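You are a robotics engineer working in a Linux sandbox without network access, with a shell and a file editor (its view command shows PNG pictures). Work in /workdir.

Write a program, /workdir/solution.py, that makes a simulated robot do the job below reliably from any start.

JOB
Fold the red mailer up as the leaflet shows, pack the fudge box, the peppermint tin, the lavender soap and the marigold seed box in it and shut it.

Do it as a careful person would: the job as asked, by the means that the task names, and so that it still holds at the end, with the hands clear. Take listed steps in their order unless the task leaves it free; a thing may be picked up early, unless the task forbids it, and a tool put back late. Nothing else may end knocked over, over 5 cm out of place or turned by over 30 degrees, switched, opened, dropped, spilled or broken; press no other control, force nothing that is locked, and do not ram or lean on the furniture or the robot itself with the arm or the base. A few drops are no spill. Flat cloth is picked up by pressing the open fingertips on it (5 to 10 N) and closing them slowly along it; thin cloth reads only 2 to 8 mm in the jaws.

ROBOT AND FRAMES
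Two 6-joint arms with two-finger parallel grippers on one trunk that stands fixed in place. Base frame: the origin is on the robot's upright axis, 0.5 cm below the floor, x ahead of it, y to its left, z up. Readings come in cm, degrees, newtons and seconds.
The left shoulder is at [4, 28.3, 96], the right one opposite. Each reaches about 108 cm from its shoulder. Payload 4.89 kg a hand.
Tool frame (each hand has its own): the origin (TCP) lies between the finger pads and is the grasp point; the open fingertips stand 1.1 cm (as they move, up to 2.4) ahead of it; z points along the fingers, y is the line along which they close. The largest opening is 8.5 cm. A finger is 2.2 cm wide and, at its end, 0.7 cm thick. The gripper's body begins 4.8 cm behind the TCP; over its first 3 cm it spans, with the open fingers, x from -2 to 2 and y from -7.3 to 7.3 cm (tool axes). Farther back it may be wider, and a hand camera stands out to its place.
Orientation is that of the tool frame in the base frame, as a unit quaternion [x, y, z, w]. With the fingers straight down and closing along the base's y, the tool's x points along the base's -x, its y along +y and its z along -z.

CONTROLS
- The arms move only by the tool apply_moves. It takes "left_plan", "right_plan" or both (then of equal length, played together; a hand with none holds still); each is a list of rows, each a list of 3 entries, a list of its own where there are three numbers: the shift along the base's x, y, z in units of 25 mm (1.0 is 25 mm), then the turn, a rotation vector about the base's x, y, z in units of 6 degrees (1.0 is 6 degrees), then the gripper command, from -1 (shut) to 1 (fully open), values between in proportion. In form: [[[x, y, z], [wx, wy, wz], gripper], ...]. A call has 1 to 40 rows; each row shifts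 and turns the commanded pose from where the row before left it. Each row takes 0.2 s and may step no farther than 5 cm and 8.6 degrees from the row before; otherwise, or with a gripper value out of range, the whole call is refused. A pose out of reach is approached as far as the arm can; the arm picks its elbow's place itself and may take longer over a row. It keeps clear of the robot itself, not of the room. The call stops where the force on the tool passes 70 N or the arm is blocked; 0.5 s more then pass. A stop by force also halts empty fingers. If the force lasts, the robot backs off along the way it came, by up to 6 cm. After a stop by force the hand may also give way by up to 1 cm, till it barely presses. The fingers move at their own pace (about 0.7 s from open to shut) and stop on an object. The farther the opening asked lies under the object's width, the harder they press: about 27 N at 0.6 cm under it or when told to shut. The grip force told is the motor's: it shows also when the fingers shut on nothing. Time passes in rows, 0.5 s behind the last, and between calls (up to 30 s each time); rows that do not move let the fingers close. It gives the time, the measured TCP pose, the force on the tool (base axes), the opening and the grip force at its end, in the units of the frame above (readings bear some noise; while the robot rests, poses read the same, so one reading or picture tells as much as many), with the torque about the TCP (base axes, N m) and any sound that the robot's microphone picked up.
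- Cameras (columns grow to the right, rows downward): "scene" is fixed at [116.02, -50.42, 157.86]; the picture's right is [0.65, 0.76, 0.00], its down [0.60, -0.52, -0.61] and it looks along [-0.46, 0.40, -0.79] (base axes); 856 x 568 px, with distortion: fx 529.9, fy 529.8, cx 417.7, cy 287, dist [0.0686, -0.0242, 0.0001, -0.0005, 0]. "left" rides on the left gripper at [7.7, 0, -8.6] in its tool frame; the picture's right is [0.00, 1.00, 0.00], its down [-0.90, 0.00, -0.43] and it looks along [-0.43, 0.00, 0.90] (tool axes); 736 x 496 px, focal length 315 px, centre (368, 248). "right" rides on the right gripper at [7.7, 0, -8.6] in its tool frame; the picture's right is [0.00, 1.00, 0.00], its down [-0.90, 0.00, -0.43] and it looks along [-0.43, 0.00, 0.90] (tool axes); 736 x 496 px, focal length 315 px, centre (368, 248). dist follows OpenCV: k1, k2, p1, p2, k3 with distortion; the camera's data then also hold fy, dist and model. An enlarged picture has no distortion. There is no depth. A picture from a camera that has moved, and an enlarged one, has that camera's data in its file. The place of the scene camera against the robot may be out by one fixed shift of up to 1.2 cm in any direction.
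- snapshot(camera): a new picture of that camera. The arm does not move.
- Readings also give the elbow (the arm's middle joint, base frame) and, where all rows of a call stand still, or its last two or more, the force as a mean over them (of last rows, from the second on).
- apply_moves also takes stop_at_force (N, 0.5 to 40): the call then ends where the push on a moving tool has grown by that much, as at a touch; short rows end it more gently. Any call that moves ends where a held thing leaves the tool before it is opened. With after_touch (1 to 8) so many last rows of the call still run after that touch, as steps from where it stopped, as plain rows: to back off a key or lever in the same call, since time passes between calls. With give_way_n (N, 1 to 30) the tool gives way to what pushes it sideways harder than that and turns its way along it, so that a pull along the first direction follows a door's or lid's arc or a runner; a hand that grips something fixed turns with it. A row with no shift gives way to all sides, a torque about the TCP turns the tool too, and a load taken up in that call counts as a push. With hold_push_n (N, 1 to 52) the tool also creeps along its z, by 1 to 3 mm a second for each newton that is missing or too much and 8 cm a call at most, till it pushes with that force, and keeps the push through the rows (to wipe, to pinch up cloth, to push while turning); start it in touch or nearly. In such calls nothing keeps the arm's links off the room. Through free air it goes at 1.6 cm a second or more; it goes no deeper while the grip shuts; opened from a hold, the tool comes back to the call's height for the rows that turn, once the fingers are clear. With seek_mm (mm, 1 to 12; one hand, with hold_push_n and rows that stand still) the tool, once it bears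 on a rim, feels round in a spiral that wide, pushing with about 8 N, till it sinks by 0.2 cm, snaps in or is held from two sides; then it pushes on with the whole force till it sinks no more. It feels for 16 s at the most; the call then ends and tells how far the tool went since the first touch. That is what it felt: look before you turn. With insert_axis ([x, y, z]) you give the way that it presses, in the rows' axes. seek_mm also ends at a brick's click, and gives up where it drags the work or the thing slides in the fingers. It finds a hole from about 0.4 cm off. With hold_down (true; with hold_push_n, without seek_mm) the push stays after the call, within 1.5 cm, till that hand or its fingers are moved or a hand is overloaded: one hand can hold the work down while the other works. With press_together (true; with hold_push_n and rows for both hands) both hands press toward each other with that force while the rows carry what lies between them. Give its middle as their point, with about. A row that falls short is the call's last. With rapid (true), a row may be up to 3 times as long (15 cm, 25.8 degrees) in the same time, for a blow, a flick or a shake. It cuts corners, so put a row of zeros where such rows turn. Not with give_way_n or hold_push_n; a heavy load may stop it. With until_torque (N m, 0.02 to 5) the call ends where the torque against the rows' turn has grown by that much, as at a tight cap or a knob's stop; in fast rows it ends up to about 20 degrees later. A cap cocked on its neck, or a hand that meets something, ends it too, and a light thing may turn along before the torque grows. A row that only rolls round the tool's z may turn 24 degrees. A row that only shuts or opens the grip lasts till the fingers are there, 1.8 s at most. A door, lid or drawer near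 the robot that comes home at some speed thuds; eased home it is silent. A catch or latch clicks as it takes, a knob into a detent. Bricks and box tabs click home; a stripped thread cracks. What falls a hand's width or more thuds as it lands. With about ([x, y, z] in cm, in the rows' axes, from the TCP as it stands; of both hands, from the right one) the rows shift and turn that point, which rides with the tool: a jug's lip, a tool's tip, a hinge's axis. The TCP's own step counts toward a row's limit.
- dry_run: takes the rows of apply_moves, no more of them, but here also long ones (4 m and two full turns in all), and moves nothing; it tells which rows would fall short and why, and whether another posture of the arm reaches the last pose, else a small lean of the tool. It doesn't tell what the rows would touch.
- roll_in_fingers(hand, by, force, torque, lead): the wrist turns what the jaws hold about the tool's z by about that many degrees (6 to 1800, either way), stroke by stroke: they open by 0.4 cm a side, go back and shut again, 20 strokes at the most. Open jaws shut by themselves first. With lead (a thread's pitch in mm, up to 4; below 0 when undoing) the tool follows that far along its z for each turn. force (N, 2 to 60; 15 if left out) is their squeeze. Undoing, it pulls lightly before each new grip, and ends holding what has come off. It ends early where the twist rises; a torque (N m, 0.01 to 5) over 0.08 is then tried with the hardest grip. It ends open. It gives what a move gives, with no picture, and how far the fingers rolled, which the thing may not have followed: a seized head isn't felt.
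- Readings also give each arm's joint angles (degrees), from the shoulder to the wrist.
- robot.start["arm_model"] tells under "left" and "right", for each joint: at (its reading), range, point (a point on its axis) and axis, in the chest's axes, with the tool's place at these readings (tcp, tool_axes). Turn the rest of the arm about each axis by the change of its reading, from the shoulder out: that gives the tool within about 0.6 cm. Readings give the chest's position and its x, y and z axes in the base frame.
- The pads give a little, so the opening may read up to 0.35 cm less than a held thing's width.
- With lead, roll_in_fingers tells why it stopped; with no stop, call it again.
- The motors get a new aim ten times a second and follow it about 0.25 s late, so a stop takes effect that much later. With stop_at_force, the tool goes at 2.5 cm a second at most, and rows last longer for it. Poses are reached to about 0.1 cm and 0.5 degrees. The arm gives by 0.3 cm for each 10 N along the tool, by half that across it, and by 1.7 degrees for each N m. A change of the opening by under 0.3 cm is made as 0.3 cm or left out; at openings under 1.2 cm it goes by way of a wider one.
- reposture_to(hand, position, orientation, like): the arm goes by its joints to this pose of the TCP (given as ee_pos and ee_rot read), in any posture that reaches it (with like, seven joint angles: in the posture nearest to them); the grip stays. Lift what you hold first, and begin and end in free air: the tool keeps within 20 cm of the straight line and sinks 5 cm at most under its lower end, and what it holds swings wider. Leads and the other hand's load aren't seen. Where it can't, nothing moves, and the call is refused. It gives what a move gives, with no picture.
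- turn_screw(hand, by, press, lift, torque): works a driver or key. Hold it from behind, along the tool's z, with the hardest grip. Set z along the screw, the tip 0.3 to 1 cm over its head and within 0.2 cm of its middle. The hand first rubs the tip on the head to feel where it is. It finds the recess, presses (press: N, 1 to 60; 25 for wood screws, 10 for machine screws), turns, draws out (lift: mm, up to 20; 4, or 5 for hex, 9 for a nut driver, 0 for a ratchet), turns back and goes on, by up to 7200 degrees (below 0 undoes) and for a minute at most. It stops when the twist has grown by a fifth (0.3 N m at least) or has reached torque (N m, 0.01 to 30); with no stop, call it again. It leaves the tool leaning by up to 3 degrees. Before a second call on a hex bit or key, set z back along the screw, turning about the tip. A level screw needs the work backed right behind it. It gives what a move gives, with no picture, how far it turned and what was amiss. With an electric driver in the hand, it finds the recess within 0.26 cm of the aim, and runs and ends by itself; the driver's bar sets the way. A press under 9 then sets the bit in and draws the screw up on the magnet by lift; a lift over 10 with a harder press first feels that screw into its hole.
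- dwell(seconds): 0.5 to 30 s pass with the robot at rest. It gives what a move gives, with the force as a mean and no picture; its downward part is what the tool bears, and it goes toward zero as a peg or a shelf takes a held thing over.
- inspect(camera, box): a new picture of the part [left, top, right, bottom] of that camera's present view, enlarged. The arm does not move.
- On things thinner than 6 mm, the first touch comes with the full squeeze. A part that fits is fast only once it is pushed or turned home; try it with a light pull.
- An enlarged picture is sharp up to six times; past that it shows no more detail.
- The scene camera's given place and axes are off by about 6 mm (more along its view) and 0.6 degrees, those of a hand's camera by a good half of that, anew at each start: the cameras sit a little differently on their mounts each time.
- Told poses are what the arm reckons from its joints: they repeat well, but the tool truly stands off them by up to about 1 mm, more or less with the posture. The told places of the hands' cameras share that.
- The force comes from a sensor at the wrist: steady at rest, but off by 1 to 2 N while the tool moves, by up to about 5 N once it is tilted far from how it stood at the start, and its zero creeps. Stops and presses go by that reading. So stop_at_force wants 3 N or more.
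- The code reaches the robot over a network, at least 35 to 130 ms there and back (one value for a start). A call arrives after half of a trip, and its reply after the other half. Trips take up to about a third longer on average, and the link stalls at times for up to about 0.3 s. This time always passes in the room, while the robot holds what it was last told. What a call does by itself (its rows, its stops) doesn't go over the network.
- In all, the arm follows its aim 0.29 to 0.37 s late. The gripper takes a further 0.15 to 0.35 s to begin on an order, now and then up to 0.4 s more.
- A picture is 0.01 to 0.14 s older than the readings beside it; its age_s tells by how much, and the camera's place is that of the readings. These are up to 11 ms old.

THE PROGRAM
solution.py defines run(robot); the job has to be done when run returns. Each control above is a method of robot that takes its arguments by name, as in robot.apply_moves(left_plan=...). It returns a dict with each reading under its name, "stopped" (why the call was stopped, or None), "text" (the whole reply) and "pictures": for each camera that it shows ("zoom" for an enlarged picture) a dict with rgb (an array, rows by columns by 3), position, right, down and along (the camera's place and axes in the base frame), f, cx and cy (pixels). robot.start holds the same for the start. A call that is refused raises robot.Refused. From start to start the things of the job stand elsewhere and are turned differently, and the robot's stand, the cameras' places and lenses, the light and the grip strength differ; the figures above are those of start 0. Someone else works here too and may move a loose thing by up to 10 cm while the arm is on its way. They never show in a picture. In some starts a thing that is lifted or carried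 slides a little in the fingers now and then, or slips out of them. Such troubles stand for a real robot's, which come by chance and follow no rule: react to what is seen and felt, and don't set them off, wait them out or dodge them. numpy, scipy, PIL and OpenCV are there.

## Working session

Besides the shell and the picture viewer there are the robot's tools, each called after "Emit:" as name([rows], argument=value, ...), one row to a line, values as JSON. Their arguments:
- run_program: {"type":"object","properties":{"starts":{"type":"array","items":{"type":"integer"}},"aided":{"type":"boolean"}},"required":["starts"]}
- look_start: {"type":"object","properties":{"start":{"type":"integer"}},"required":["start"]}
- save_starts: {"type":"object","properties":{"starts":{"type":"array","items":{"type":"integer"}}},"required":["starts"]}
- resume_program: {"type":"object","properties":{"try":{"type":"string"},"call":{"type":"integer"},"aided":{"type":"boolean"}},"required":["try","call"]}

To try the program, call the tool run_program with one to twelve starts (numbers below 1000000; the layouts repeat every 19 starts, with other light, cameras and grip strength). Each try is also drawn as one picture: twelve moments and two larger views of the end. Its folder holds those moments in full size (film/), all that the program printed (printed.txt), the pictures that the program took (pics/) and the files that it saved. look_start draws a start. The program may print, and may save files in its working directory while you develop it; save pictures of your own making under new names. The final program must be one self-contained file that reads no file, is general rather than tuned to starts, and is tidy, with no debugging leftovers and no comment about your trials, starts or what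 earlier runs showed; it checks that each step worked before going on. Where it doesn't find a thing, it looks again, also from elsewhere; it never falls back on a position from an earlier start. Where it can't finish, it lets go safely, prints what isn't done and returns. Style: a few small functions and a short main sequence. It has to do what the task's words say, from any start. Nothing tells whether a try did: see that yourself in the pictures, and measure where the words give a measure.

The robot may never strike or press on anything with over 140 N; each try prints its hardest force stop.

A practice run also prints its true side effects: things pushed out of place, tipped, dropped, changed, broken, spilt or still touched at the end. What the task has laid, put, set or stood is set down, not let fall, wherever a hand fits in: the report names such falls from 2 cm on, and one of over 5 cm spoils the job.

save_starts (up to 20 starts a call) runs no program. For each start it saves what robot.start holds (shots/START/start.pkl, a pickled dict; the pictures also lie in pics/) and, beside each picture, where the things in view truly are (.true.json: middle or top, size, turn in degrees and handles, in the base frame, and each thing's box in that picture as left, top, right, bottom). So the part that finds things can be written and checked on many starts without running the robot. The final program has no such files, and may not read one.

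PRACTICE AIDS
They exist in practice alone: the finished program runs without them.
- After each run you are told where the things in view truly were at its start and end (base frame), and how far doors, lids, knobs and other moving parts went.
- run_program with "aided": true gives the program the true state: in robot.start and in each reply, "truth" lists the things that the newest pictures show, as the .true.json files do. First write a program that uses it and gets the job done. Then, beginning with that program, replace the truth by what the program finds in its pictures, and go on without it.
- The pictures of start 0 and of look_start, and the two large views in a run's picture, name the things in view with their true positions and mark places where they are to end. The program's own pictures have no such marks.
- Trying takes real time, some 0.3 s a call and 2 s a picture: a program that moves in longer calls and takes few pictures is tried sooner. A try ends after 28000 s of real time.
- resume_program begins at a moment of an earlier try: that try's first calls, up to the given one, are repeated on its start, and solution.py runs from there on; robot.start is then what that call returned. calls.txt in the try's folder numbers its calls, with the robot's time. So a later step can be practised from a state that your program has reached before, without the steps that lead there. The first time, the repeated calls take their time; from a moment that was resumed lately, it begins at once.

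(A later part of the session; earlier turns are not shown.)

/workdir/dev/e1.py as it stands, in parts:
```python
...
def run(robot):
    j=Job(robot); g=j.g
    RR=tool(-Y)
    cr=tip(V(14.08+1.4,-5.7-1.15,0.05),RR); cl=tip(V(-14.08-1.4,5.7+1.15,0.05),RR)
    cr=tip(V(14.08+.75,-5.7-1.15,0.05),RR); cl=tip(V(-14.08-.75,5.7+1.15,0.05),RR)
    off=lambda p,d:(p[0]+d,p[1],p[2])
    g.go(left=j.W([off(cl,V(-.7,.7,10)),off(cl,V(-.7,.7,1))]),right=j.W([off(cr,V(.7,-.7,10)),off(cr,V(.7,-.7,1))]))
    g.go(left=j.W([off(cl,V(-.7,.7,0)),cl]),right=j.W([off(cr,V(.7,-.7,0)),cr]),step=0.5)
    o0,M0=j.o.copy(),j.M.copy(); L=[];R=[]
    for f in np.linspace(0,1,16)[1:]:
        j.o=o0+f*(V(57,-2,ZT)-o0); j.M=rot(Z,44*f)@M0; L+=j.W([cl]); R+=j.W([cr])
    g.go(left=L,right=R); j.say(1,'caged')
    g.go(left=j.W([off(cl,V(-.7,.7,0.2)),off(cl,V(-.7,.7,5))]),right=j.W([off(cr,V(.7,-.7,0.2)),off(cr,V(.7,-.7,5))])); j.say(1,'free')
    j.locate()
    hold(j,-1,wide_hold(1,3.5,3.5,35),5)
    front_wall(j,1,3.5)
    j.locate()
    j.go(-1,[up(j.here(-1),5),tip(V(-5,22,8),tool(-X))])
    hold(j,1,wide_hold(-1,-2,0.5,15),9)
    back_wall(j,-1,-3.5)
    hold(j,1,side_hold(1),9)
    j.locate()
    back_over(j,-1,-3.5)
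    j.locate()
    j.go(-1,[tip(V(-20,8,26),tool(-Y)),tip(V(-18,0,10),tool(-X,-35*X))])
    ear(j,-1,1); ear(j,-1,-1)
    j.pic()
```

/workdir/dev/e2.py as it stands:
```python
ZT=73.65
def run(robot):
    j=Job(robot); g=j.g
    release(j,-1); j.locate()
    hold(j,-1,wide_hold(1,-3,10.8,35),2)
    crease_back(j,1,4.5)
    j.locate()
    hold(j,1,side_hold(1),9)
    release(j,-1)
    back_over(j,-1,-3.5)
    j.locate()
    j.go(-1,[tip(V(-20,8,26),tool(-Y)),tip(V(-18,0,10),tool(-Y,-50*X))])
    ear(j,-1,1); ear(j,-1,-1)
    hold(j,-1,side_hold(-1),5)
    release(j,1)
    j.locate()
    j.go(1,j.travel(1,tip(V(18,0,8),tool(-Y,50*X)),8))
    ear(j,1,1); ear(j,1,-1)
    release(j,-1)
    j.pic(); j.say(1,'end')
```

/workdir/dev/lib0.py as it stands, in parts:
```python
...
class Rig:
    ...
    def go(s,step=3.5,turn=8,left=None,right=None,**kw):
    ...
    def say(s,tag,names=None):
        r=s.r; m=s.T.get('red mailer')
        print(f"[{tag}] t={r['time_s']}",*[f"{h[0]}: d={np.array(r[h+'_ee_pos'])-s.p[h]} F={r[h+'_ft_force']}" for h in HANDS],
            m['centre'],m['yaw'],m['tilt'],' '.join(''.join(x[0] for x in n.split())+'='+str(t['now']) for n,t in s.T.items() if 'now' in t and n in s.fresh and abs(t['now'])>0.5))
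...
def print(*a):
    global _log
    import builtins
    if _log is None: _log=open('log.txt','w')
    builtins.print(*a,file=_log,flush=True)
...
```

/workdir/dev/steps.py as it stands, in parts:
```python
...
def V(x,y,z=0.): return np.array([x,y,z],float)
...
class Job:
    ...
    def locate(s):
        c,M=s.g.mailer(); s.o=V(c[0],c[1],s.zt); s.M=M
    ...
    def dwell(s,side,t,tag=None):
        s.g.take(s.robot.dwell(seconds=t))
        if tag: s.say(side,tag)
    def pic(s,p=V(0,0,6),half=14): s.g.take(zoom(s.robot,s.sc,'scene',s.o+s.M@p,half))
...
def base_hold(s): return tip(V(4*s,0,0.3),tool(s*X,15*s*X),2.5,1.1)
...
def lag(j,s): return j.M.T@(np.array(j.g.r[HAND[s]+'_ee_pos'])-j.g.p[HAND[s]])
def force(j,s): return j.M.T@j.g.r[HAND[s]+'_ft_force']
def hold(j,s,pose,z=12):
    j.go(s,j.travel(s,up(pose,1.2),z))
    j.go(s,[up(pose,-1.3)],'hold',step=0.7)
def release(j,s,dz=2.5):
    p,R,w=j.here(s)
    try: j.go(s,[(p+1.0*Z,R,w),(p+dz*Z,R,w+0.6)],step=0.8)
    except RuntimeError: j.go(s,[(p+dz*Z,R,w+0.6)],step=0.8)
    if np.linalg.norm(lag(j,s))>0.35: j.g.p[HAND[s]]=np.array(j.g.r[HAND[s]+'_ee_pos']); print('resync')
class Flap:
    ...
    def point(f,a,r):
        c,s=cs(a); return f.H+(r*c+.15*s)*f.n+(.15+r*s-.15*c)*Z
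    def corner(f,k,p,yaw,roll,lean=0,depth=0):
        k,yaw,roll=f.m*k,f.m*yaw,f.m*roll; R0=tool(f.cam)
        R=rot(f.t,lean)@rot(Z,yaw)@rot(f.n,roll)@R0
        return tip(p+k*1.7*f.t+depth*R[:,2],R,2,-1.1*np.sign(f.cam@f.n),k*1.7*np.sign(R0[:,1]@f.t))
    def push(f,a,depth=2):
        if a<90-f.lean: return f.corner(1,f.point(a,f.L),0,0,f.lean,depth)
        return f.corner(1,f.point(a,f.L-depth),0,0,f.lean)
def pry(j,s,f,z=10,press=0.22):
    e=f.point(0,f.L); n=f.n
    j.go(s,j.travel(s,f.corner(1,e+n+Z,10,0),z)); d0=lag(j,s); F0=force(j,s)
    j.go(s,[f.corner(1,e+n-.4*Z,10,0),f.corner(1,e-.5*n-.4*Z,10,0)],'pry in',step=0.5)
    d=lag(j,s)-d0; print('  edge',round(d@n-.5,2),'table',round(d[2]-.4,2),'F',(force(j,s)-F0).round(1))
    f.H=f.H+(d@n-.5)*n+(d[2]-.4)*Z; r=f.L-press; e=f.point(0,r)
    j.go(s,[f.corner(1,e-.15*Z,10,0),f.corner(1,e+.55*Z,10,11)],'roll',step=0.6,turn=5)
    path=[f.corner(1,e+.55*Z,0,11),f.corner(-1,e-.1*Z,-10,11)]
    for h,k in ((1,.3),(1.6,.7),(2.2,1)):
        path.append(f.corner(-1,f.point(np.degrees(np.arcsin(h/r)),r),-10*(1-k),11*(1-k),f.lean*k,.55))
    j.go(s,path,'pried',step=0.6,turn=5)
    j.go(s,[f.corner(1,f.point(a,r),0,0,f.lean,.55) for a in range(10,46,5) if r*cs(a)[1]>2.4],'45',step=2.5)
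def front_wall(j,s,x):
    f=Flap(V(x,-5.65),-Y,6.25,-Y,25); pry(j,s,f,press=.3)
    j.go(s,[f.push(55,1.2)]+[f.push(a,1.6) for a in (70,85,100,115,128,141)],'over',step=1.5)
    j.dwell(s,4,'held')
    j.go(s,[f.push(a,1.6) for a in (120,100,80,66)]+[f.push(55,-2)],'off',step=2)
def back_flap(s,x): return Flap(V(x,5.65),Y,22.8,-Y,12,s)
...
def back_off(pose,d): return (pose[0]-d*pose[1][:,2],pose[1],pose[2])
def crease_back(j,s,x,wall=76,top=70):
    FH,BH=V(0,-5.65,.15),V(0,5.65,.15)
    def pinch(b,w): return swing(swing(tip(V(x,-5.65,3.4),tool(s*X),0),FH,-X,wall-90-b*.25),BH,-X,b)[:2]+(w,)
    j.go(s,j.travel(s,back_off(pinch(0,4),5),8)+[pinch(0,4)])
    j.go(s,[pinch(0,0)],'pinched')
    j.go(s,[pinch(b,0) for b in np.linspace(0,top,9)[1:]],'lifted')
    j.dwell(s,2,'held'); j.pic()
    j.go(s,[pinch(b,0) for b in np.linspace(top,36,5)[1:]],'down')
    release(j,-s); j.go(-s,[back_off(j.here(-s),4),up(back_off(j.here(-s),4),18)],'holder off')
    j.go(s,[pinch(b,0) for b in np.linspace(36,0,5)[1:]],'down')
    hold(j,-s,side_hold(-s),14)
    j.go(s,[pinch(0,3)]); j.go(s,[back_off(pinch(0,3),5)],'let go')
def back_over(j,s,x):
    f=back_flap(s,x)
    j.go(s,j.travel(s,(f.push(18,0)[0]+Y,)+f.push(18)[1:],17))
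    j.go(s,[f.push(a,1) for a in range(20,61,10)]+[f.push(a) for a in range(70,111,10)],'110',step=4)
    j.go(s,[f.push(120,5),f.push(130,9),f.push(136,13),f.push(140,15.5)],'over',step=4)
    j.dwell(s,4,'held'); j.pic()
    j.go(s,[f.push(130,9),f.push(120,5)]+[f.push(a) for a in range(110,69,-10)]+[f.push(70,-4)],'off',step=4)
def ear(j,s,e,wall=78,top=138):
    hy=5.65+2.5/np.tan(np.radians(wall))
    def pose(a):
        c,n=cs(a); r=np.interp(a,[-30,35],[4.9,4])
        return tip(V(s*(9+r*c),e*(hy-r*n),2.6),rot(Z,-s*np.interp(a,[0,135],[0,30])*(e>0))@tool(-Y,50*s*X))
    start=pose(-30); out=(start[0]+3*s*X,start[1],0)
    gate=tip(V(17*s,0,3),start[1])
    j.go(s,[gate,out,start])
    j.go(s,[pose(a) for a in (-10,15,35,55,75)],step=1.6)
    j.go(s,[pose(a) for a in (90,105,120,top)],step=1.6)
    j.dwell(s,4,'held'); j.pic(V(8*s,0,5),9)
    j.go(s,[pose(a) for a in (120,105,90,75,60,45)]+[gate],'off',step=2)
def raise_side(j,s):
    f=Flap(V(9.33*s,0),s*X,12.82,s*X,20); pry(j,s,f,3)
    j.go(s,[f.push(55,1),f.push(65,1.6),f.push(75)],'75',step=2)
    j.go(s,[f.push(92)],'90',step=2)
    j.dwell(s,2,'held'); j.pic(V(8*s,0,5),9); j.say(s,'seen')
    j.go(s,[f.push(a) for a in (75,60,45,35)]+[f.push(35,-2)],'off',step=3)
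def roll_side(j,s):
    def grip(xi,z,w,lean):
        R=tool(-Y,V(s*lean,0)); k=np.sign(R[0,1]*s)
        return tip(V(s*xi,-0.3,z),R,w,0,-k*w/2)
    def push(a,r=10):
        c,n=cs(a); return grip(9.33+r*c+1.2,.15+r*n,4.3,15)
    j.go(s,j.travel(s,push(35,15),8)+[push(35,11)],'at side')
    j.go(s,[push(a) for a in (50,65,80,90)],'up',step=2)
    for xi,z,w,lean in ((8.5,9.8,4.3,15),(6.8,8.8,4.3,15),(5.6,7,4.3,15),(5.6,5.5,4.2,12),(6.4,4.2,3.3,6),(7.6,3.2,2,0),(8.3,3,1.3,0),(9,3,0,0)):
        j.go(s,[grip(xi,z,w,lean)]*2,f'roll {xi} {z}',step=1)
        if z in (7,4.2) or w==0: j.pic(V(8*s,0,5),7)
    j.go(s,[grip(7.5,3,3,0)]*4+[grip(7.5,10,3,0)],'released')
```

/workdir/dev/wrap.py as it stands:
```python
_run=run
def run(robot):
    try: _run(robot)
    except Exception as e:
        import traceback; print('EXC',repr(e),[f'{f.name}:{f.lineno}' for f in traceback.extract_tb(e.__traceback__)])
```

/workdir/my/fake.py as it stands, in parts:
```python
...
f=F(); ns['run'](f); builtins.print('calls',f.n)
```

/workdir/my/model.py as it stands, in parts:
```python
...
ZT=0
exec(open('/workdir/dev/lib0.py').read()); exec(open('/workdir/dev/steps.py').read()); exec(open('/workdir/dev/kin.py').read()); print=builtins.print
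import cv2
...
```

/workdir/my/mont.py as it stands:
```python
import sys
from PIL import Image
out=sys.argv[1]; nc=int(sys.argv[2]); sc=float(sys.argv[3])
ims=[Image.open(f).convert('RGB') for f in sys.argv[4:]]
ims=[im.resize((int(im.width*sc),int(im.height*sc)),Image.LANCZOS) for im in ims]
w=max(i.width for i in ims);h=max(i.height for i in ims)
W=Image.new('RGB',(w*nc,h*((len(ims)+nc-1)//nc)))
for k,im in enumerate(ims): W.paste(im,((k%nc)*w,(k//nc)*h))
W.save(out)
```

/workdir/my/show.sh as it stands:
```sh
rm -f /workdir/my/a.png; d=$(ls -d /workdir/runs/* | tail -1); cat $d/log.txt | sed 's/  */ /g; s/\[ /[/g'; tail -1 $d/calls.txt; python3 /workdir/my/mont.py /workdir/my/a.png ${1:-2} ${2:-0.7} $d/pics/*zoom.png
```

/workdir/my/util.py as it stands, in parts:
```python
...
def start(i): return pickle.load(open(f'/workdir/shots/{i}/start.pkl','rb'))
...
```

Emit:
resume_program(try="012_start55", call=6, aided=true)

```text
start 55: the program ran to its end; ended at 46 s after 15 calls; force stops 0; side effects: gift box is still touched; picture: runs/020_start55/film.png
truly, at the start (base frame, cm): red mailer middle [54.5, 0.7, 73.8], turned -109.0 degrees; fudge box middle [34.1, -12.2, 74.6], turned 161.0 degrees; red mailer inside top [54.8, 0.6, 74.0], turned -109.0 degrees; peppermint tin middle [37.5, 14.6, 74.5], turned 40.0 degrees; lavender soap middle [94.4, 14.3, 74.7], turned -48.0 degrees; marigold seed box middle [105.2, -10.5, 74.5], turned 95.0 degrees; mailer leaflet middle [72.0, 36.1, 86.9], turned -4.0 degrees; red mailer left inner wall middle [60.8, 19.0, 73.8], turned to 0.0 degrees (shut 90.0, open 0.0); red mailer left wall top middle [59.7, 15.8, 73.8], turned to 0.0 degrees (shut 90.0, open 0.0); red mailer right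 inner wall middle [48.1, -17.7, 73.8], turned to -0.0 degrees (shut 90.0, open 0.0); red mailer left outer wall middle [58.6, 12.5, 73.8], turned to -0.0 degrees (shut 90.0, open 0.0); red mailer left front ear middle [50.0, 14.4, 73.8], turned to -0.0 degrees (shut 90.0, open 0.0); red mailer right back ear middle [58.9, -13.0, 73.8], turned to 0.0 degrees (shut 90.0, open 0.0); red mailer right wall top middle [49.2, -14.4, 73.8], turned to -0.0 degrees (shut 90.0, open 0.0); red mailer right lid wing middle [67.5, -15.0, 73.8], turned to 0.0 degrees (shut 90.0, open 0.0); red mailer right outer wall middle [50.4, -11.1, 73.8], turned to -0.0 degrees (shut 90.0, open 0.0)
truly, at the end (base frame, cm): red mailer middle [57.4, -2.0, 73.8], turned -65.0 degrees; fudge box middle [31.3, -6.9, 74.6], turned 159.0 degrees; red mailer inside top [57.8, -1.8, 74.0], turned -65.0 degrees; peppermint tin middle [37.5, 14.6, 74.5], turned 40.0 degrees; lavender soap middle [94.4, 14.3, 74.7], turned -48.0 degrees; marigold seed box middle [105.2, -10.5, 74.5], turned 95.0 degrees; red mailer back wall middle [65.4, 1.7, 73.8], turned to 0.0 degrees (shut 90.0, open 0.0); red mailer front wall middle [52.5, -4.3, 76.9], turned to 92.8 degrees (shut 90.0, open 0.0); red mailer right back ear middle [70.2, -8.7, 73.8], turned to 0.0 degrees (shut 90.0, open 0.0); red mailer right outer wall middle [62.7, -13.3, 73.8], turned to 0.0 degrees (shut 90.0, open 0.0); red mailer right front ear middle [55.7, -14.9, 76.9], turned to -39.3 degrees (shut 90.0, open 0.0); red mailer right wall top middle [64.2, -16.5, 73.8], turned to 0.0 degrees (shut 90.0, open 0.0); red mailer lid middle [73.2, 5.4, 73.8], turned to -0.0 degrees (shut 90.0, open 0.0); red mailer right lid wing middle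 [77.7, -4.1, 73.8], turned to 0.0 degrees (shut 90.0, open 0.0); red mailer left back ear middle [60.4, 12.1, 73.8], turned to 0.0 degrees (shut 90.0, open 0.0); red mailer left front ear middle [46.4, 4.9, 76.9], turned to -39.3 degrees (shut 90.0, open 0.0)
truly, parts that move: red mailer left inner wall turns from 90 (shut) to 0 (open) degrees: 0 at the start, 0 to 0 on the way, 0 at the end; red mailer left wall top turns from 90 (shut) to 0 (open) degrees: 0 at the start, 0 to 0 on the way, 0 at the end; red mailer right inner wall turns from 90 (shut) to 0 (open) degrees: -0 at the start, -0 to -0 on the way, 0 at the end; red mailer left outer wall turns from 90 (shut) to 0 (open) degrees: -0 at the start, -0 to -0 on the way, -0 at the end; red mailer left front ear turns from 90 (shut) to 0 (open) degrees: -0 at the start, -72.6 to -0 on the way, -39.3 at the end; red mailer right back ear turns from 90 (shut) to 0 (open) degrees: 0 at the start, 0 to 0 on the way, 0 at the end; red mailer right wall top turns from 90 (shut) to 0 (open) degrees: -0 at the start, -0 to -0 on the way, 0 at the end; red mailer right lid wing turns from 90 (shut) to 0 (open) degrees: 0 at the start, 0 to 0 on the way, 0 at the end
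```

```bash
cd /workdir && sh my/show.sh 3 0.55
```

```text
[pry in] t=22.6 d=[0 -3 3] F=[0 -14 15] w=2.0 hold=29.2 [0. 0.1 0.1] -65.0 0 
 edge -0.15 table -0.07 F [0.5 -13.9 14.2]
[roll] t=24.1 d=[0 -2 0] F=[0 -9 7] w=2.0 hold=29.1 [0. 0.1 0.1] -65.0 0 fw=5
[pried] t=27.5 d=[0 -2 -2] F=[0 -8 -3] w=2.0 hold=28.2 [0. 0.3 0.1] -65.0 0 fw=18
[45] t=29.3 d=[0 -2 -1] F=[-2 -9 2] w=2.0 hold=27.9 [0. 0.3 0.1] -65.0 0 fw=41
[over] t=31.7 d=[0 -1 1] F=[0 -4 5] w=2.0 hold=28.1 [0. 0.3 0.1] -65.0 0 fw=137 lfe=-4 rfe=-4
[150] t=32.6 d=[0 -2 3] F=[0 -7 10] w=2.0 hold=27.5 [0. 0.3 0.1] -65.0 0 fw=143 lfe=-17 rfe=-17
[160] t=33.6 d=[0 -2 6] F=[1 -10 16] w=2.0 hold=27.7 [0. 0.3 0.1] -65.0 0 fw=150 lfe=-37 rfe=-37
[168] t=34.6 d=[0 -2 7] F=[-2 -10 20] w=2.0 hold=27.3 [0. 0.3 0.1] -65.0 0 fw=159 lfe=-70 rfe=-70
[held] t=39.2 d=[0 -1 7] F=[-1 -10 19] w=2.0 hold=27.3 [0. 0.3 0.1] -65.0 0 lfe=-72 rfe=-72
[off] t=41.7 d=[0 0 -1] F=[0 0 0] w=2.0 hold=28.6 [0. 0.3 0.1] -65.0 0 fw=93 lfe=-39 rfe=-39
[rest] t=46.3 d=[0 0 -1] F=[0 0 -1] w=2.0 hold=28.3 [0. 0.3 0.1] -65.0 0 
21 46.4 s inspect
```

View /workdir/my/a.png

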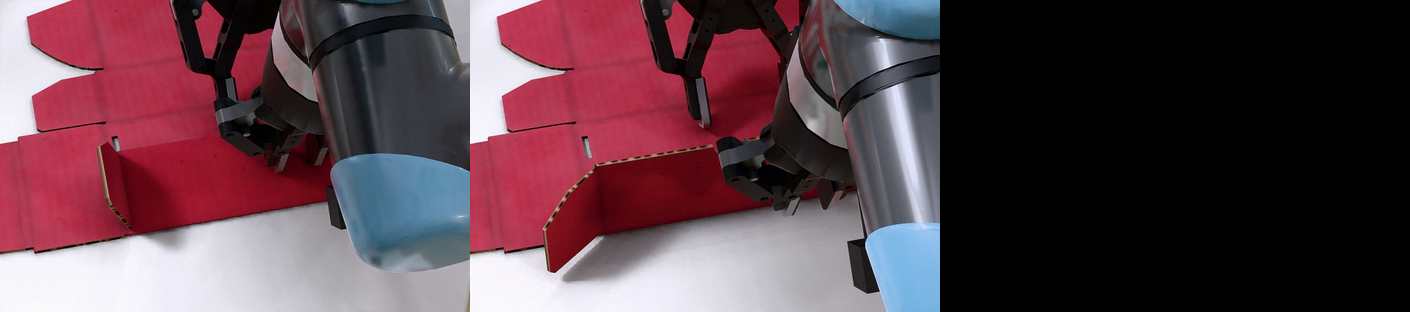

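```bash
cd /workdir && python3 - <<'EOF'
s=open('/workdir/dev/steps.py').read()
s=s.replace("""(70,85,100,115,128,141)],'over',step=1.5)
    j.dwell(s,4,'held')
    j.go(s,[f.push(a,1.6) for a in (120,100,80,66)]""","""(70,85,100,115,128,141)],step=1.5)
    bear(j,s,f.push(154,1.5))
    j.go(s,[f.push(a,1.6) for a in (140,120,100,80,66)]""")
s=s.replace("def front_wall","""def bear(j,s,pose):
    j.go(s,[pose])
    for _ in range(2):
        d=lag(j,s); j.go(s,[(pose[0]-d*min(1,1/np.linalg.norm(d)),)+pose[1:]])
    j.dwell(s,3,'held')
def front_wall""")
a=s.index("    j.go(s,[f.push(120,5),f.push(130,9),f.push(136"); b=s.index("def ear")
s=s[:a]+'''    j.go(s,[f.push(120,5),f.push(130,9),f.push(134,14),f.push(136,17.8)],'over',step=3)
    bear(j,s,f.push(154,17.8)); j.pic()
    j.go(s,[f.push(130,17),f.push(115,9)]+[f.push(a) for a in range(100,69,-10)]+[f.push(70,-4)],'off',step=4)
'''+s[b:]
s=s.replace("wall=76,top=70","wall=88,top=70").replace("wall-90-b*.25","wall-90-b*.4").replace("wall=78,top=138","wall=86,top=140")
s=s.replace("r=np.interp(a,[-30,35],[4.9,4])","r=np.interp(a,[-45,15],[5.5,4])").replace("start=pose(-30)","start=pose(-45)").replace("(-10,15,35,55,75)","(-25,-5,15,35,55,75)")
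s=s.replace("def push(a,r=10):","def push(a,r=11):").replace("((8.5,9.8,4.3,15),(6.8,8.8,4.3,15),(5.6,7,4.3,15)","((8.5,11,4.3,15),(6.5,10,4.3,15),(5,8.5,4.5,15),(4.8,7,4.8,15)").replace("(5.6,5.5,4.2,12)","(5.3,5.5,4.5,12)")
open('/workdir/dev/steps.py','w').write(s)
s=open('/workdir/dev/e2.py').read()
s=s.replace("    release(j,-1); j.locate()","    front_wall(j,1,3.5)\n    release(j,-1); j.locate()")
s=s.replace("    j.pic(); j.say(1,'end')","""    j.pic(); j.say(1,'end')
    hold(j,-1,base_hold(-1),9)
    j.locate()
    raise_side(j,1)
    roll_side(j,1)
    j.pic(); j.say(1,'end')""")
open('/workdir/dev/e2.py','w').write(s)
EOF
cat dev/lib0.py dev/steps.py dev/e2.py dev/wrap.py > solution.py; python3 my/fake.py 57 -2 -65
```

```text
calls 98
```

Emit:
resume_program(try="012_start55", call=6, aided=true)

```text
start 55: the program ran to its end; ended at 23 s after 3 calls; force stops 1, the hardest at 70 N; side effects: gift box is still touched; picture: runs/021_start55/film.png
truly, at the start (base frame, cm): red mailer middle [54.5, 0.7, 73.8], turned -109.0 degrees; fudge box middle [34.1, -12.2, 74.6], turned 161.0 degrees; red mailer inside top [54.8, 0.6, 74.0], turned -109.0 degrees; peppermint tin middle [37.5, 14.6, 74.5], turned 40.0 degrees; lavender soap middle [94.4, 14.3, 74.7], turned -48.0 degrees; marigold seed box middle [105.2, -10.5, 74.5], turned 95.0 degrees; mailer leaflet middle [72.0, 36.1, 86.9], turned -4.0 degrees; red mailer left inner wall middle [60.8, 19.0, 73.8], turned to 0.0 degrees (shut 90.0, open 0.0); red mailer left wall top middle [59.7, 15.8, 73.8], turned to 0.0 degrees (shut 90.0, open 0.0); red mailer right inner wall middle [48.1, -17.7, 73.8], turned to -0.0 degrees (shut 90.0, open 0.0); red mailer left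 outer wall middle [58.6, 12.5, 73.8], turned to -0.0 degrees (shut 90.0, open 0.0); red mailer left front ear middle [50.0, 14.4, 73.8], turned to -0.0 degrees (shut 90.0, open 0.0); red mailer right back ear middle [58.9, -13.0, 73.8], turned to 0.0 degrees (shut 90.0, open 0.0); red mailer right wall top middle [49.2, -14.4, 73.8], turned to -0.0 degrees (shut 90.0, open 0.0); red mailer right lid wing middle [67.5, -15.0, 73.8], turned to 0.0 degrees (shut 90.0, open 0.0); red mailer right outer wall middle [50.4, -11.1, 73.8], turned to -0.0 degrees (shut 90.0, open 0.0)
truly, at the end (base frame, cm): red mailer middle [57.2, -2.1, 73.8], turned -65.0 degrees; fudge box middle [31.3, -6.9, 74.6], turned 159.0 degrees; red mailer inside top [57.6, -1.9, 74.0], turned -65.0 degrees; peppermint tin middle [37.5, 14.6, 74.5], turned 40.0 degrees; lavender soap middle [94.4, 14.3, 74.7], turned -48.0 degrees; marigold seed box middle [105.2, -10.5, 74.5], turned 95.0 degrees; red mailer front wall middle [49.3, -5.8, 73.8], turned to 0.0 degrees (shut 90.0, open 0.0); red mailer back wall middle [65.2, 1.6, 73.8], turned to 0.0 degrees (shut 90.0, open 0.0); red mailer right front ear middle [54.2, -16.2, 73.8], turned to 0.0 degrees (shut 90.0, open 0.0); red mailer right back ear middle [69.9, -8.8, 73.8], turned to 0.0 degrees (shut 90.0, open 0.0); red mailer right outer wall middle [62.5, -13.4, 73.8], turned to 0.0 degrees (shut 90.0, open 0.0); red mailer right wall top middle [64.0, -16.6, 73.8], turned to 0.0 degrees (shut 90.0, open 0.0); red mailer lid middle [73.0, 5.3, 73.8], turned to -0.0 degrees (shut 90.0, open 0.0); red mailer left front ear middle [44.5, 4.6, 73.8], turned to 0.0 degrees (shut 90.0, open 0.0); red mailer left back ear middle [60.2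, 12.0, 73.8], turned to 0.0 degrees (shut 90.0, open 0.0); red mailer right inner wall middle [65.4, -19.7, 73.8], turned to 0.0 degrees (shut 90.0, open 0.0)
truly, parts that move: red mailer left inner wall turns from 90 (shut) to 0 (open) degrees: 0 at the start, 0 to 0 on the way, 0 at the end; red mailer left wall top turns from 90 (shut) to 0 (open) degrees: 0 at the start, 0 to 0 on the way, 0 at the end; red mailer right inner wall turns from 90 (shut) to 0 (open) degrees: -0 at the start, -0 to -0 on the way, 0 at the end; red mailer left outer wall turns from 90 (shut) to 0 (open) degrees: -0 at the start, -0 to -0 on the way, -0 at the end; red mailer left front ear turns from 90 (shut) to 0 (open) degrees: -0 at the start, -0 to -0 on the way, 0 at the end; red mailer right back ear turns from 90 (shut) to 0 (open) degrees: 0 at the start, 0 to 0 on the way, 0 at the end; red mailer right wall top turns from 90 (shut) to 0 (open) degrees: -0 at the start, -0 to -0 on the way, 0 at the end; red mailer right lid wing turns from 90 (shut) to 0 (open) degrees: 0 at the start, 0 to 0 on the way, 0 at the end
```

```bash
cd /workdir && sh my/show.sh 4 0.42 | grep -v "^.hold\|pry in\|edge"
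```

```text
STOP stopped in row 6 (right hand): the force on the tool passed its limit at 70 N (the readings are from after the stop); the commanded pose is now the measured one
EXC RuntimeError('stop') ['run:248', 'run:223', 'front_wall:162', 'pry:147', 'go:84', 'go:43']
9 22.5 s apply_movesTraceback (most recent call last):
  File "/workdir/my/mont.py", line 4, in <module>
    ims=[Image.open(f).convert('RGB') for f in sys.argv[4:]]
         ~~~~~~~~~~^^^
    fp = builtins.open(filename, "rb")
FileNotFoundError: [Errno 2] No such file or directory: '/workdir/runs/021_start55/pics/*zoom.png'
```

View /workdir/my/a.png

```text
The path /workdir/my/a.png does not exist. Please provide a valid path.
```

```bash
cd /workdir && python3 - <<'EOF'
s=open('/workdir/dev/steps.py').read()
a=s.index("    j.go(s,[f.corner(1,e+n-.4*Z,10,0)"); b=s.index("    path=[f.corner(1,e+.55*Z,0,11)")
s=s[:a]+'''    j.go(s,[f.corner(1,e+.8*n-.25*Z,10,0)],step=0.4)
    z=lag(j,s)[2]-d0[2]-.25; print('  table',round(z,2),'F',(force(j,s)-F0).round(1))
    if force(j,s)[2]-F0[2]>1.5: f.H=f.H+z*Z; e=e+z*Z
    j.go(s,[f.corner(1,e+.8*n-.03*Z,10,0),f.corner(1,e-.4*n-.03*Z,10,0)],'pry in',step=0.3)
    d=lag(j,s)-d0; print('  edge',round(d@n-.4,2),'F',(force(j,s)-F0).round(1))
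    f.H=f.H+(d@n-.4)*n; r=f.L-press; e=f.point(0,r)
    j.go(s,[f.corner(1,e-.03*Z,10,0),f.corner(1,e+.62*Z,10,11)],'roll',step=0.6,turn=5)
'''+s[b:]
s=s.replace("path=[f.corner(1,e+.55*Z,0,11),f.corner(-1,e-.1*Z,-10,11)]","path=[f.corner(1,e+.62*Z,0,11),f.corner(-1,e-.03*Z,-10,11)]")
open('/workdir/dev/steps.py','w').write(s)
EOF
cat dev/lib0.py dev/steps.py dev/e2.py dev/wrap.py > solution.py; sed -i 's/zoom.png$/zoom.png 2>\/dev\/null/' my/show.sh
```

```text
(no output)
```

Emit:
resume_program(try="012_start55", call=6, aided=true)

```text
start 55: the program ran to its end; ended at 227 s after 100 calls; force stops 0; side effects: gift box is still touched; picture: runs/022_start55/film.png
truly, at the start (base frame, cm): red mailer middle [54.5, 0.7, 73.8], turned -109.0 degrees; fudge box middle [34.1, -12.2, 74.6], turned 161.0 degrees; red mailer inside top [54.8, 0.6, 74.0], turned -109.0 degrees; peppermint tin middle [37.5, 14.6, 74.5], turned 40.0 degrees; lavender soap middle [94.4, 14.3, 74.7], turned -48.0 degrees; marigold seed box middle [105.2, -10.5, 74.5], turned 95.0 degrees; mailer leaflet middle [72.0, 36.1, 86.9], turned -4.0 degrees; red mailer left inner wall middle [60.8, 19.0, 73.8], turned to 0.0 degrees (shut 90.0, open 0.0); red mailer left wall top middle [59.7, 15.8, 73.8], turned to 0.0 degrees (shut 90.0, open 0.0); red mailer right inner wall middle [48.1, -17.7, 73.8], turned to -0.0 degrees (shut 90.0, open 0.0); red mailer left outer wall middle [58.6, 12.5, 73.8], turned to -0.0 degrees (shut 90.0, open 0.0); red mailer left front ear middle [50.0, 14.4, 73.8], turned to -0.0 degrees (shut 90.0, open 0.0); red mailer right back ear middle [58.9, -13.0, 73.8], turned to 0.0 degrees (shut 90.0, open 0.0); red mailer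 right wall top middle [49.2, -14.4, 73.8], turned to -0.0 degrees (shut 90.0, open 0.0); red mailer right lid wing middle [67.5, -15.0, 73.8], turned to 0.0 degrees (shut 90.0, open 0.0); red mailer right outer wall middle [50.4, -11.1, 73.8], turned to -0.0 degrees (shut 90.0, open 0.0)
truly, at the end (base frame, cm): red mailer middle [58.1, -2.0, 73.8], turned -66.0 degrees; fudge box middle [31.3, -6.9, 74.6], turned 159.0 degrees; red mailer inside top [58.4, -1.9, 74.0], turned -66.0 degrees; peppermint tin middle [37.5, 14.6, 74.5], turned 40.0 degrees; red mailer right inner wall middle [62.3, -11.6, 80.8], turned to 65.1 degrees (shut 90.0, open 0.0); red mailer left front ear middle [51.2, 4.8, 77.1], turned to 89.2 degrees (shut 90.0, open 0.0); red mailer left back ear middle [57.8, 7.9, 77.3], turned to 85.0 degrees (shut 90.0, open 0.0); red mailer front wall middle [52.5, -4.5, 76.9], turned to 82.4 degrees (shut 90.0, open 0.0); red mailer back wall middle [63.8, 0.5, 76.9], turned to 78.1 degrees (shut 90.0, open 0.0); red mailer right wall top middle [63.5, -14.1, 79.1], turned to 37.0 degrees (shut 90.0, open 0.0); red mailer right lid wing middle [69.7, -8.4, 85.4], turned to 0.1 degrees (shut 90.0, open 0.0); red mailer left outer wall middle [53.0, 9.4, 73.8], turned to 0.1 degrees (shut 90.0, open 0.0); red mailer right back ear middle [65.3, -8.8, 77.3], turned to 86.5 degrees (shut 90.0, open 0.0); red mailer right outer wall middle [62.7, -12.3, 76.3], turned to 51.5 degrees (shut 90.0, open 0.0); red mailer right front ear middle [55.7, -15.1, 76.6], turned to -35.0 degrees (shut 90.0, open 0.0); red mailer lid middle [65.4, 1.2, 85.4], turned to 0.8 degrees (shut 90.0, open 0.0)
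truly, parts that move: red mailer left inner wall turns from 90 (shut) to 0 (open) degrees: 0 at the start, 0 to 0.4 on the way, 0.3 at the end; red mailer left wall top turns from 90 (shut) to 0 (open) degrees: 0 at the start, -0.4 to 0 on the way, -0.3 at the end; red mailer right inner wall turns from 90 (shut) to 0 (open) degrees: -0 at the start, -0 to 111.5 on the way, 65.1 at the end; red mailer left outer wall turns from 90 (shut) to 0 (open) degrees: -0 at the start, -0 to 0.7 on the way, 0.1 at the end; red mailer left front ear turns from 90 (shut) to 0 (open) degrees: -0 at the start, -58.8 to 154.2 on the way, 89.2 at the end; red mailer right back ear turns from 90 (shut) to 0 (open) degrees: 0 at the start, -26.3 to 149.9 on the way, 86.5 at the end; red mailer right wall top turns from 90 (shut) to 0 (open) degrees: -0 at the start, -0.4 to 73 on the way, 37 at the end; red mailer right lid wing turns from 90 (shut) to 0 (open) degrees: 0 at the start, 0 to 0.1 on the way, 0.1 at the end
```

```bash
cd /workdir && sh my/show.sh 4 0.42 | grep -v "^.hold\]"
```

```text
 table -0.08 F [1.4 -0.5 3.9]
[pry in] t=23.9 d=[0 -2 0] F=[1 -7 5] w=2.0 hold=29.2 [0. 0.1 0.1] -65.0 0 
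 edge -0.16 F [1.3 -7.2 4.2]
[roll] t=25.5 d=[0 -2 0] F=[1 -9 3] w=2.0 hold=28.4 [-0. 0.2 0.1] -65.0 0 fw=5
[pried] t=28.9 d=[0 -2 -2] F=[0 -8 -2] w=2.0 hold=27.5 [0. 0.3 0.1] -65.0 0 fw=18
[45] t=30.7 d=[0 -2 0] F=[0 -9 1] w=2.0 hold=27.3 [0. 0.3 0.1] -65.0 0 fw=42
[held] t=39.6 d=[0 -2 3] F=[-1 -9 8] w=2.0 hold=27.4 [0.1 0.4 0.1] -65.0 0 fw=155 lfe=-59 rfe=-59
[off] t=41.8 d=[0 1 0] F=[0 0 0] w=2.0 hold=28.3 [0.1 0.4 0.1] -65.0 0 fw=90 rfe=-30
resync
[pinched] t=52.5 d=[-1 1 -1] F=[0 2 1] w=0.3 hold=29.6 [0. 0.1 0.1] -65.0 0 fw=87
[lifted] t=54.9 d=[-1 0 0] F=[-2 -3 1] w=0.3 hold=28.9 [0.1 3.7 5.5] -65.0 69 bw=68 fw=60 l=2
[held] t=57.4 d=[-1 0 -1] F=[-2 -3 0] w=0.3 hold=29.1 [0.1 3.7 5.4] -65.0 69 
[down] t=59.1 d=[0 1 -1] F=[1 0 0] w=0.3 hold=29.1 [0.1 1.2 3.5] -65.0 36 bw=36 fw=74
[holder off] t=63.1 d=[0 -1 0] F=[3 -1 0] w=6.62 hold=0.6 [0. 1.2 3.5] -65.0 36 
[down] t=64.7 d=[0 1 -1] F=[0 0 0] w=0.3 hold=-0.1 [0. 0.1 0.1] -65.0 0 bw=30 fw=88
[let go] t=73.2 d=[-1 1 -1] F=[0 -1 1] w=3.0 hold=26.0 [0. 0.1 0.1] -65.0 0 
[110] t=88.1 d=[0 0 2] F=[1 0 1] w=2.0 hold=27.6 [0. 0.1 0.1] -65.0 0 bw=104 l=9 tf=2
[over] t=90.4 d=[1 2 5] F=[1 1 9] w=2.04 hold=27.8 [0.2 0.7 0.1] -67.0 0 bw=137 l=1
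[held] t=97.0 d=[2 4 16] F=[-2 3 34] w=2.07 hold=25.9 [0.2 0.5 0.1] -66.0 0 bw=149 lbe=-26 rbe=-26
[off] t=100.2 d=[0 0 2] F=[0 0 0] w=2.04 hold=26.1 [0.2 0.5 0.1] -66.0 0 bw=85 rbe=-9
[held] t=114.7 d=[0 0 2] F=[-5 0 -4] w=0.0 hold=27.0 [0.1 -0. 0.1] -66.0 0 bw=77 lbe=147
[off] t=117.4 d=[0 -1 2] F=[-2 0 -4] w=0.0 hold=26.6 [0.1 -0. 0.1] -66.0 0 lbe=85
[held] t=127.7 d=[0 0 2] F=[-3 1 -4] w=0.0 hold=26.6 [0. 0.1 0.1] -66.0 0 fw=80 lfe=154
[off] t=130.4 d=[1 -1 2] F=[-2 0 -4] w=0.0 hold=27.0 [0. 0. 0.1] -66.0 0 lfe=89
[held] t=154.8 d=[0 1 -1] F=[-3 -2 -1] w=0.0 hold=25.1 [0.1 -0. 0.1] -66.0 0 rbe=150
[off] t=157.5 d=[-1 1 -1] F=[-4 -2 -1] w=0.0 hold=24.7 [0.1 -0. 0.1] -66.0 0 rbe=87
[held] t=168.1 d=[0 1 -1] F=[-3 -2 -1] w=0.0 hold=25.2 [0. 0.1 0.1] -66.0 0 fw=90
[off] t=170.8 d=[0 1 -1] F=[-4 -2 -1] w=0.0 hold=24.8 [0. 0.1 0.1] -66.0 0 
[end] t=173.1 d=[0 1 -1] F=[-4 -2 0] w=0.0 hold=-1.7 [0.1 0.1 0.1] -66.0 0 
 table -0.23 F [-0. -0.1 0.7]
[pry in] t=186.1 d=[4 1 0] F=[10 0 0] w=2.0 hold=22.9 [-0.1 0. 0.1] -66.0 0 
 edge 0.02 F [10.4 0.2 0.2]
[roll] t=187.6 d=[2 1 -1] F=[5 1 0] w=2.0 hold=23.3 [-0.1 0. 0.1] -66.0 0 rwt=2
[pried] t=190.8 d=[2 0 -1] F=[3 -1 0] w=2.0 hold=23.4 [-0.2 0.1 0.1] -66.0 0 riw=6 row=3 rwt=7
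[45] t=193.0 d=[0 0 -2] F=[0 0 0] w=2.0 hold=22.7 [-0.1 0. 0.1] -66.0 0 riw=12 row=32 rwt=13
[75] t=195.0 d=[1 0 -1] F=[0 0 0] w=2.0 hold=22.7 [-0.1 0. 0.1] -66.0 0 fw=88 riw=8 row=67 rwt=9
[90] t=196.3 d=[0 0 -2] F=[0 0 -1] w=2.0 hold=22.9 [-0.1 0. 0.1] -66.0 0 fw=81 row=84
[held] t=198.9 d=[1 0 -2] F=[0 -1 -1] w=2.0 hold=22.8 [-0.1 0. 0.1] -66.0 0 
[seen] t=198.9 d=[1 0 -2] F=[0 -1 -1] w=2.0 hold=22.8 [-0.1 0. 0.1] -66.0 0 
[off] t=201.6 d=[1 0 -1] F=[-2 -1 -1] w=2.0 hold=22.3 [-0.1 0.1 0.1] -66.0 0 riw=1 rwt=1
[at side] t=205.6 d=[0 0 -1] F=[-1 0 -1] w=4.29 hold=22.1 [-0.1 0.1 0.1] -66.0 0 row=44
[up] t=208.7 d=[1 0 -1] F=[-1 0 0] w=4.29 hold=22.6 [-0.1 0.1 0.1] -66.0 0 riw=6 row=83 rwt=8
[roll 8.5 11] t=210.3 d=[1 0 0] F=[0 0 0] w=4.29 hold=22.8 [-0.1 0.1 0.1] -66.0 0 riw=13 row=84 rwt=17
[roll 6.5 10] t=211.8 d=[1 0 0] F=[1 -1 0] w=4.29 hold=22.4 [-0.1 0.1 0.1] -66.0 0 rwt=37
[roll 5 8.5] t=213.4 d=[1 0 0] F=[0 0 1] w=4.59 hold=22.5 [-0.1 0.1 0.1] -66.0 0 riw=11 rwt=63
[roll 4.8 7] t=215.5 d=[2 0 4] F=[3 -3 10] w=4.85 hold=21.9 [-0.1 0.1 0.1] -66.0 0 rbe=95 row=88 rwt=73
[roll 5.3 5.5] t=217.0 d=[3 0 4] F=[4 -3 12] w=4.74 hold=22.1 [-0.1 0.1 0.1] -66.0 0 fw=84 rbe=107 rfe=-68 riw=46 row=94 rwt=61
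[roll 6.4 4.2] t=219.1 d=[7 1 8] F=[15 -1 18] w=4.07 hold=22.3 [-0.2 0.2 0.1] -66.0 0 rbe=96 rfe=-65 riw=104 row=92 rwt=44
[roll 7.6 3.2] t=221.1 d=[3 2 16] F=[9 -10 34] w=4.0 hold=20.7 [-0.2 0.2 0.1] -66.0 0 riw=109
[roll 8.3 3] t=222.2 d=[1 2 17] F=[1 -7 38] w=3.96 hold=21.2 [-0.2 0.2 0.1] -66.0 0 rbe=94 rfe=-63
[roll 9 3] t=223.4 d=[1 2 17] F=[1 -6 41] w=3.96 hold=21.3 [-0.2 0.3 0.1] -66.0 0 riw=112
STOP stopped in row 6 (right hand): the held thing left the tool; the commanded pose is now the measured one
EXC RuntimeError('stop') ['run:251', 'run:247', 'roll_side:222', 'go:84', 'go:43']
106 227.1 s apply_moves
```

View /workdir/my/a.png

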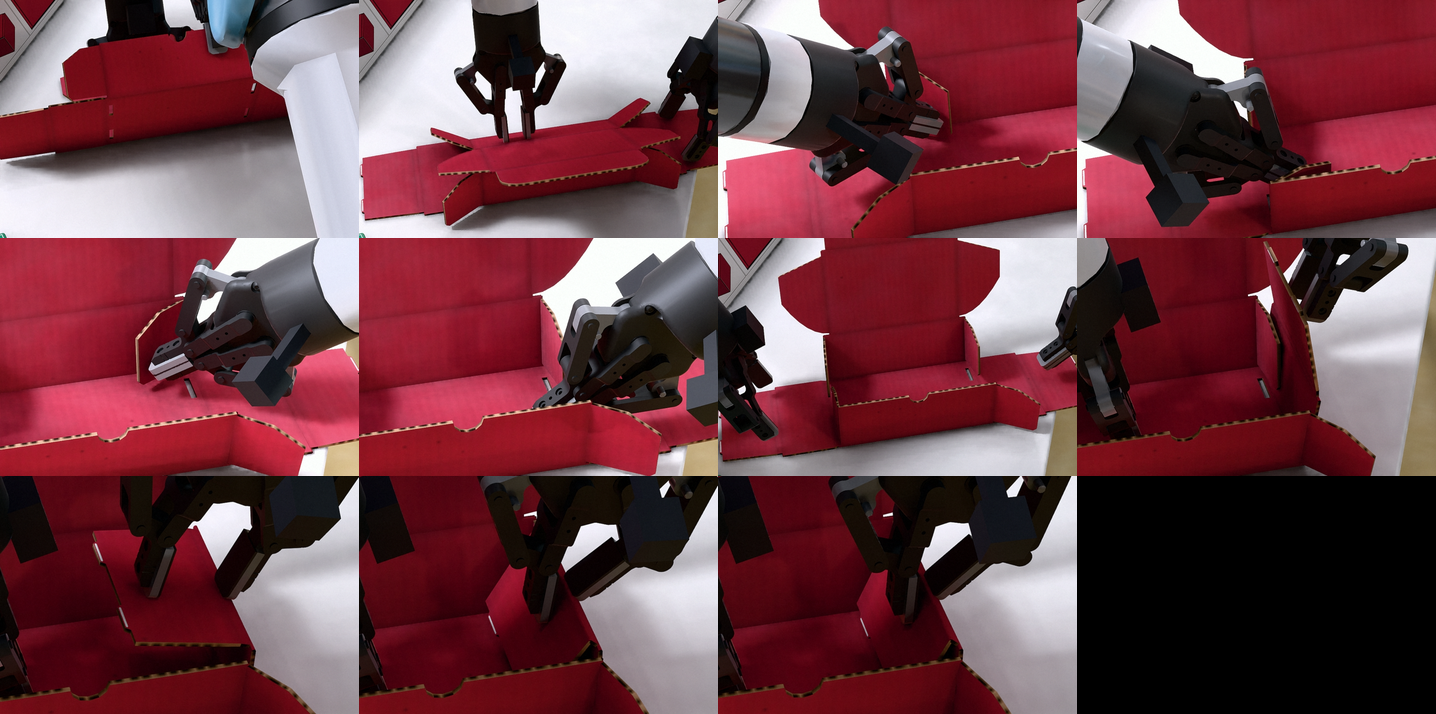

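```bash
cd /workdir && python3 - <<'EOF'
s=open('/workdir/dev/steps.py').read()
s=s.replace("r=np.interp(a,[-45,15],[5.5,4])","r=np.interp(a,[-58,-30,15],[6.1,4.4,4])").replace("start=pose(-45); out=(start[0]+3*s*X","start=pose(-58); out=(start[0]+4*s*X").replace("(-25,-5,15,35,55,75)","(-30,-5,15,35,55,75)")
s=s.replace("j.dwell(s,4,'held'); j.pic(V(8*s,0,5),9)","j.dwell(s,4)")
s=s.replace("(4.8,7,4.8,15),(5.3,5.5,4.5,12),(6.4,4.2,3.3,6),(7.6,3.2,2,0)","(4.6,7,5.4,15),(4.9,5.5,5.2,12),(5.8,4.2,4.2,6),(7,3.2,2.8,0)").replace("(5,8.5,4.5,15)","(5,8.5,5,15)")
s=s.replace("[grip(7.5,3,3,0)]*4+[grip(7.5,10,3,0)],'released')","[grip(7.5,3,3,0)]*4); j.go(s,[grip(7.5,10,3,0)],'released')")
s=s.replace(",'pry in',",",None,").replace(",'roll',",",None,").replace(",'75',",",None,").replace(",'90',",",None,").replace("j.dwell(s,2,'held'); j.pic(V(8*s,0,5),9); j.say(s,'seen')","j.dwell(s,2,'held')")
open('/workdir/dev/steps.py','w').write(s)
EOF
cat > dev/e3.py <<'EOF'
ZT=73.65
def run(robot):
    j=Job(robot); g=j.g
    ear(j,1,-1)
    release(j,-1)
    hold(j,-1,base_hold(-1),9)
    j.locate()
    raise_side(j,1)
    roll_side(j,1)
    j.pic(); j.say(1,'end')
EOF
cat dev/lib0.py dev/steps.py dev/e3.py dev/wrap.py > solution.py; grep "157.5" runs/022_start55/calls.txt
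```

```text
70 157.5 s apply_moves
```

Emit:
resume_program(try="022_start55", call=70, aided=true)

```text
start 55: the program ran to its end; ended at 226 s after 36 calls; force stops 0; side effects: gift box is still touched; picture: runs/023_start55/film.png
truly, at the start (base frame, cm): red mailer middle [54.5, 0.7, 73.8], turned -109.0 degrees; fudge box middle [34.1, -12.2, 74.6], turned 161.0 degrees; red mailer inside top [54.8, 0.6, 74.0], turned -109.0 degrees; peppermint tin middle [37.5, 14.6, 74.5], turned 40.0 degrees; lavender soap middle [94.4, 14.3, 74.7], turned -48.0 degrees; marigold seed box middle [105.2, -10.5, 74.5], turned 95.0 degrees; mailer leaflet middle [72.0, 36.1, 86.9], turned -4.0 degrees; red mailer left inner wall middle [60.8, 19.0, 73.8], turned to 0.0 degrees (shut 90.0, open 0.0); red mailer left wall top middle [59.7, 15.8, 73.8], turned to 0.0 degrees (shut 90.0, open 0.0); red mailer right inner wall middle [48.1, -17.7, 73.8], turned to -0.0 degrees (shut 90.0, open 0.0); red mailer left outer wall middle [58.6, 12.5, 73.8], turned to -0.0 degrees (shut 90.0, open 0.0); red mailer left front ear middle [50.0, 14.4, 73.8], turned to -0.0 degrees (shut 90.0, open 0.0); red mailer right back ear middle [58.9, -13.0, 73.8], turned to 0.0 degrees (shut 90.0, open 0.0); red mailer right wall top middle [49.2, -14.4, 73.8], turned to -0.0 degrees (shut 90.0, open 0.0); red mailer right lid wing middle [67.5, -15.0, 73.8], turned to 0.0 degrees (shut 90.0, open 0.0); red mailer right outer wall middle [50.4, -11.1, 73.8], turned to -0.0 degrees (shut 90.0, open 0.0)
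truly, at the end (base frame, cm): red mailer middle [58.0, -2.1, 73.8], turned -66.0 degrees; fudge box middle [31.3, -6.9, 74.6], turned 159.0 degrees; red mailer inside top [58.4, -1.9, 74.0], turned -66.0 degrees; peppermint tin middle [37.5, 14.6, 74.5], turned 40.0 degrees; red mailer left front ear middle [51.0, 4.7, 77.2], turned to 89.2 degrees (shut 90.0, open 0.0); red mailer front wall middle [52.4, -4.6, 76.9], turned to 80.4 degrees (shut 90.0, open 0.0); red mailer left back ear middle [57.9, 7.9, 77.4], turned to 85.1 degrees (shut 90.0, open 0.0); red mailer back wall middle [63.9, 0.5, 76.9], turned to 75.6 degrees (shut 90.0, open 0.0); red mailer right lid wing middle [70.1, -8.2, 85.3], turned to 0.1 degrees (shut 90.0, open 0.0); red mailer left outer wall middle [53.0, 9.3, 73.8], turned to 0.0 degrees (shut 90.0, open 0.0); red mailer right front ear middle [58.4, -11.9, 77.2], turned to 88.8 degrees (shut 90.0, open 0.0); red mailer right back ear middle [65.4, -8.8, 77.4], turned to 87.4 degrees (shut 90.0, open 0.0); red mailer right outer wall middle [63.1, -13.5, 73.8], turned to 0.2 degrees (shut 90.0, open 0.0); red mailer lid middle [65.8, 1.4, 85.3], turned to 0.8 degrees (shut 90.0, open 0.0); red mailer left wall top middle [51.5, 12.5, 73.8], turned to -0.4 degrees (shut 90.0, open 0.0); red mailer right wall top middle [64.6, -16.7, 73.9], turned to 2.6 degrees (shut 90.0, open 0.0)
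truly, parts that move: red mailer left inner wall turns from 90 (shut) to 0 (open) degrees: 0 at the start, 0 to 0.4 on the way, 0.4 at the end; red mailer left wall top turns from 90 (shut) to 0 (open) degrees: 0 at the start, -0.4 to 0 on the way, -0.4 at the end; red mailer right inner wall turns from 90 (shut) to 0 (open) degrees: -0 at the start, -1.6 to 7.8 on the way, -1.6 at the end; red mailer left outer wall turns from 90 (shut) to 0 (open) degrees: -0 at the start, -0 to 0.7 on the way, 0 at the end; red mailer left front ear turns from 90 (shut) to 0 (open) degrees: -0 at the start, -58.8 to 154.2 on the way, 89.2 at the end; red mailer right back ear turns from 90 (shut) to 0 (open) degrees: 0 at the start, -26.3 to 149.9 on the way, 87.4 at the end; red mailer right wall top turns from 90 (shut) to 0 (open) degrees: -0 at the start, -0.4 to 7.3 on the way, 2.6 at the end; red mailer right lid wing turns from 90 (shut) to 0 (open) degrees: 0 at the start, 0 to 0.1 on the way, 0.1 at the end
```

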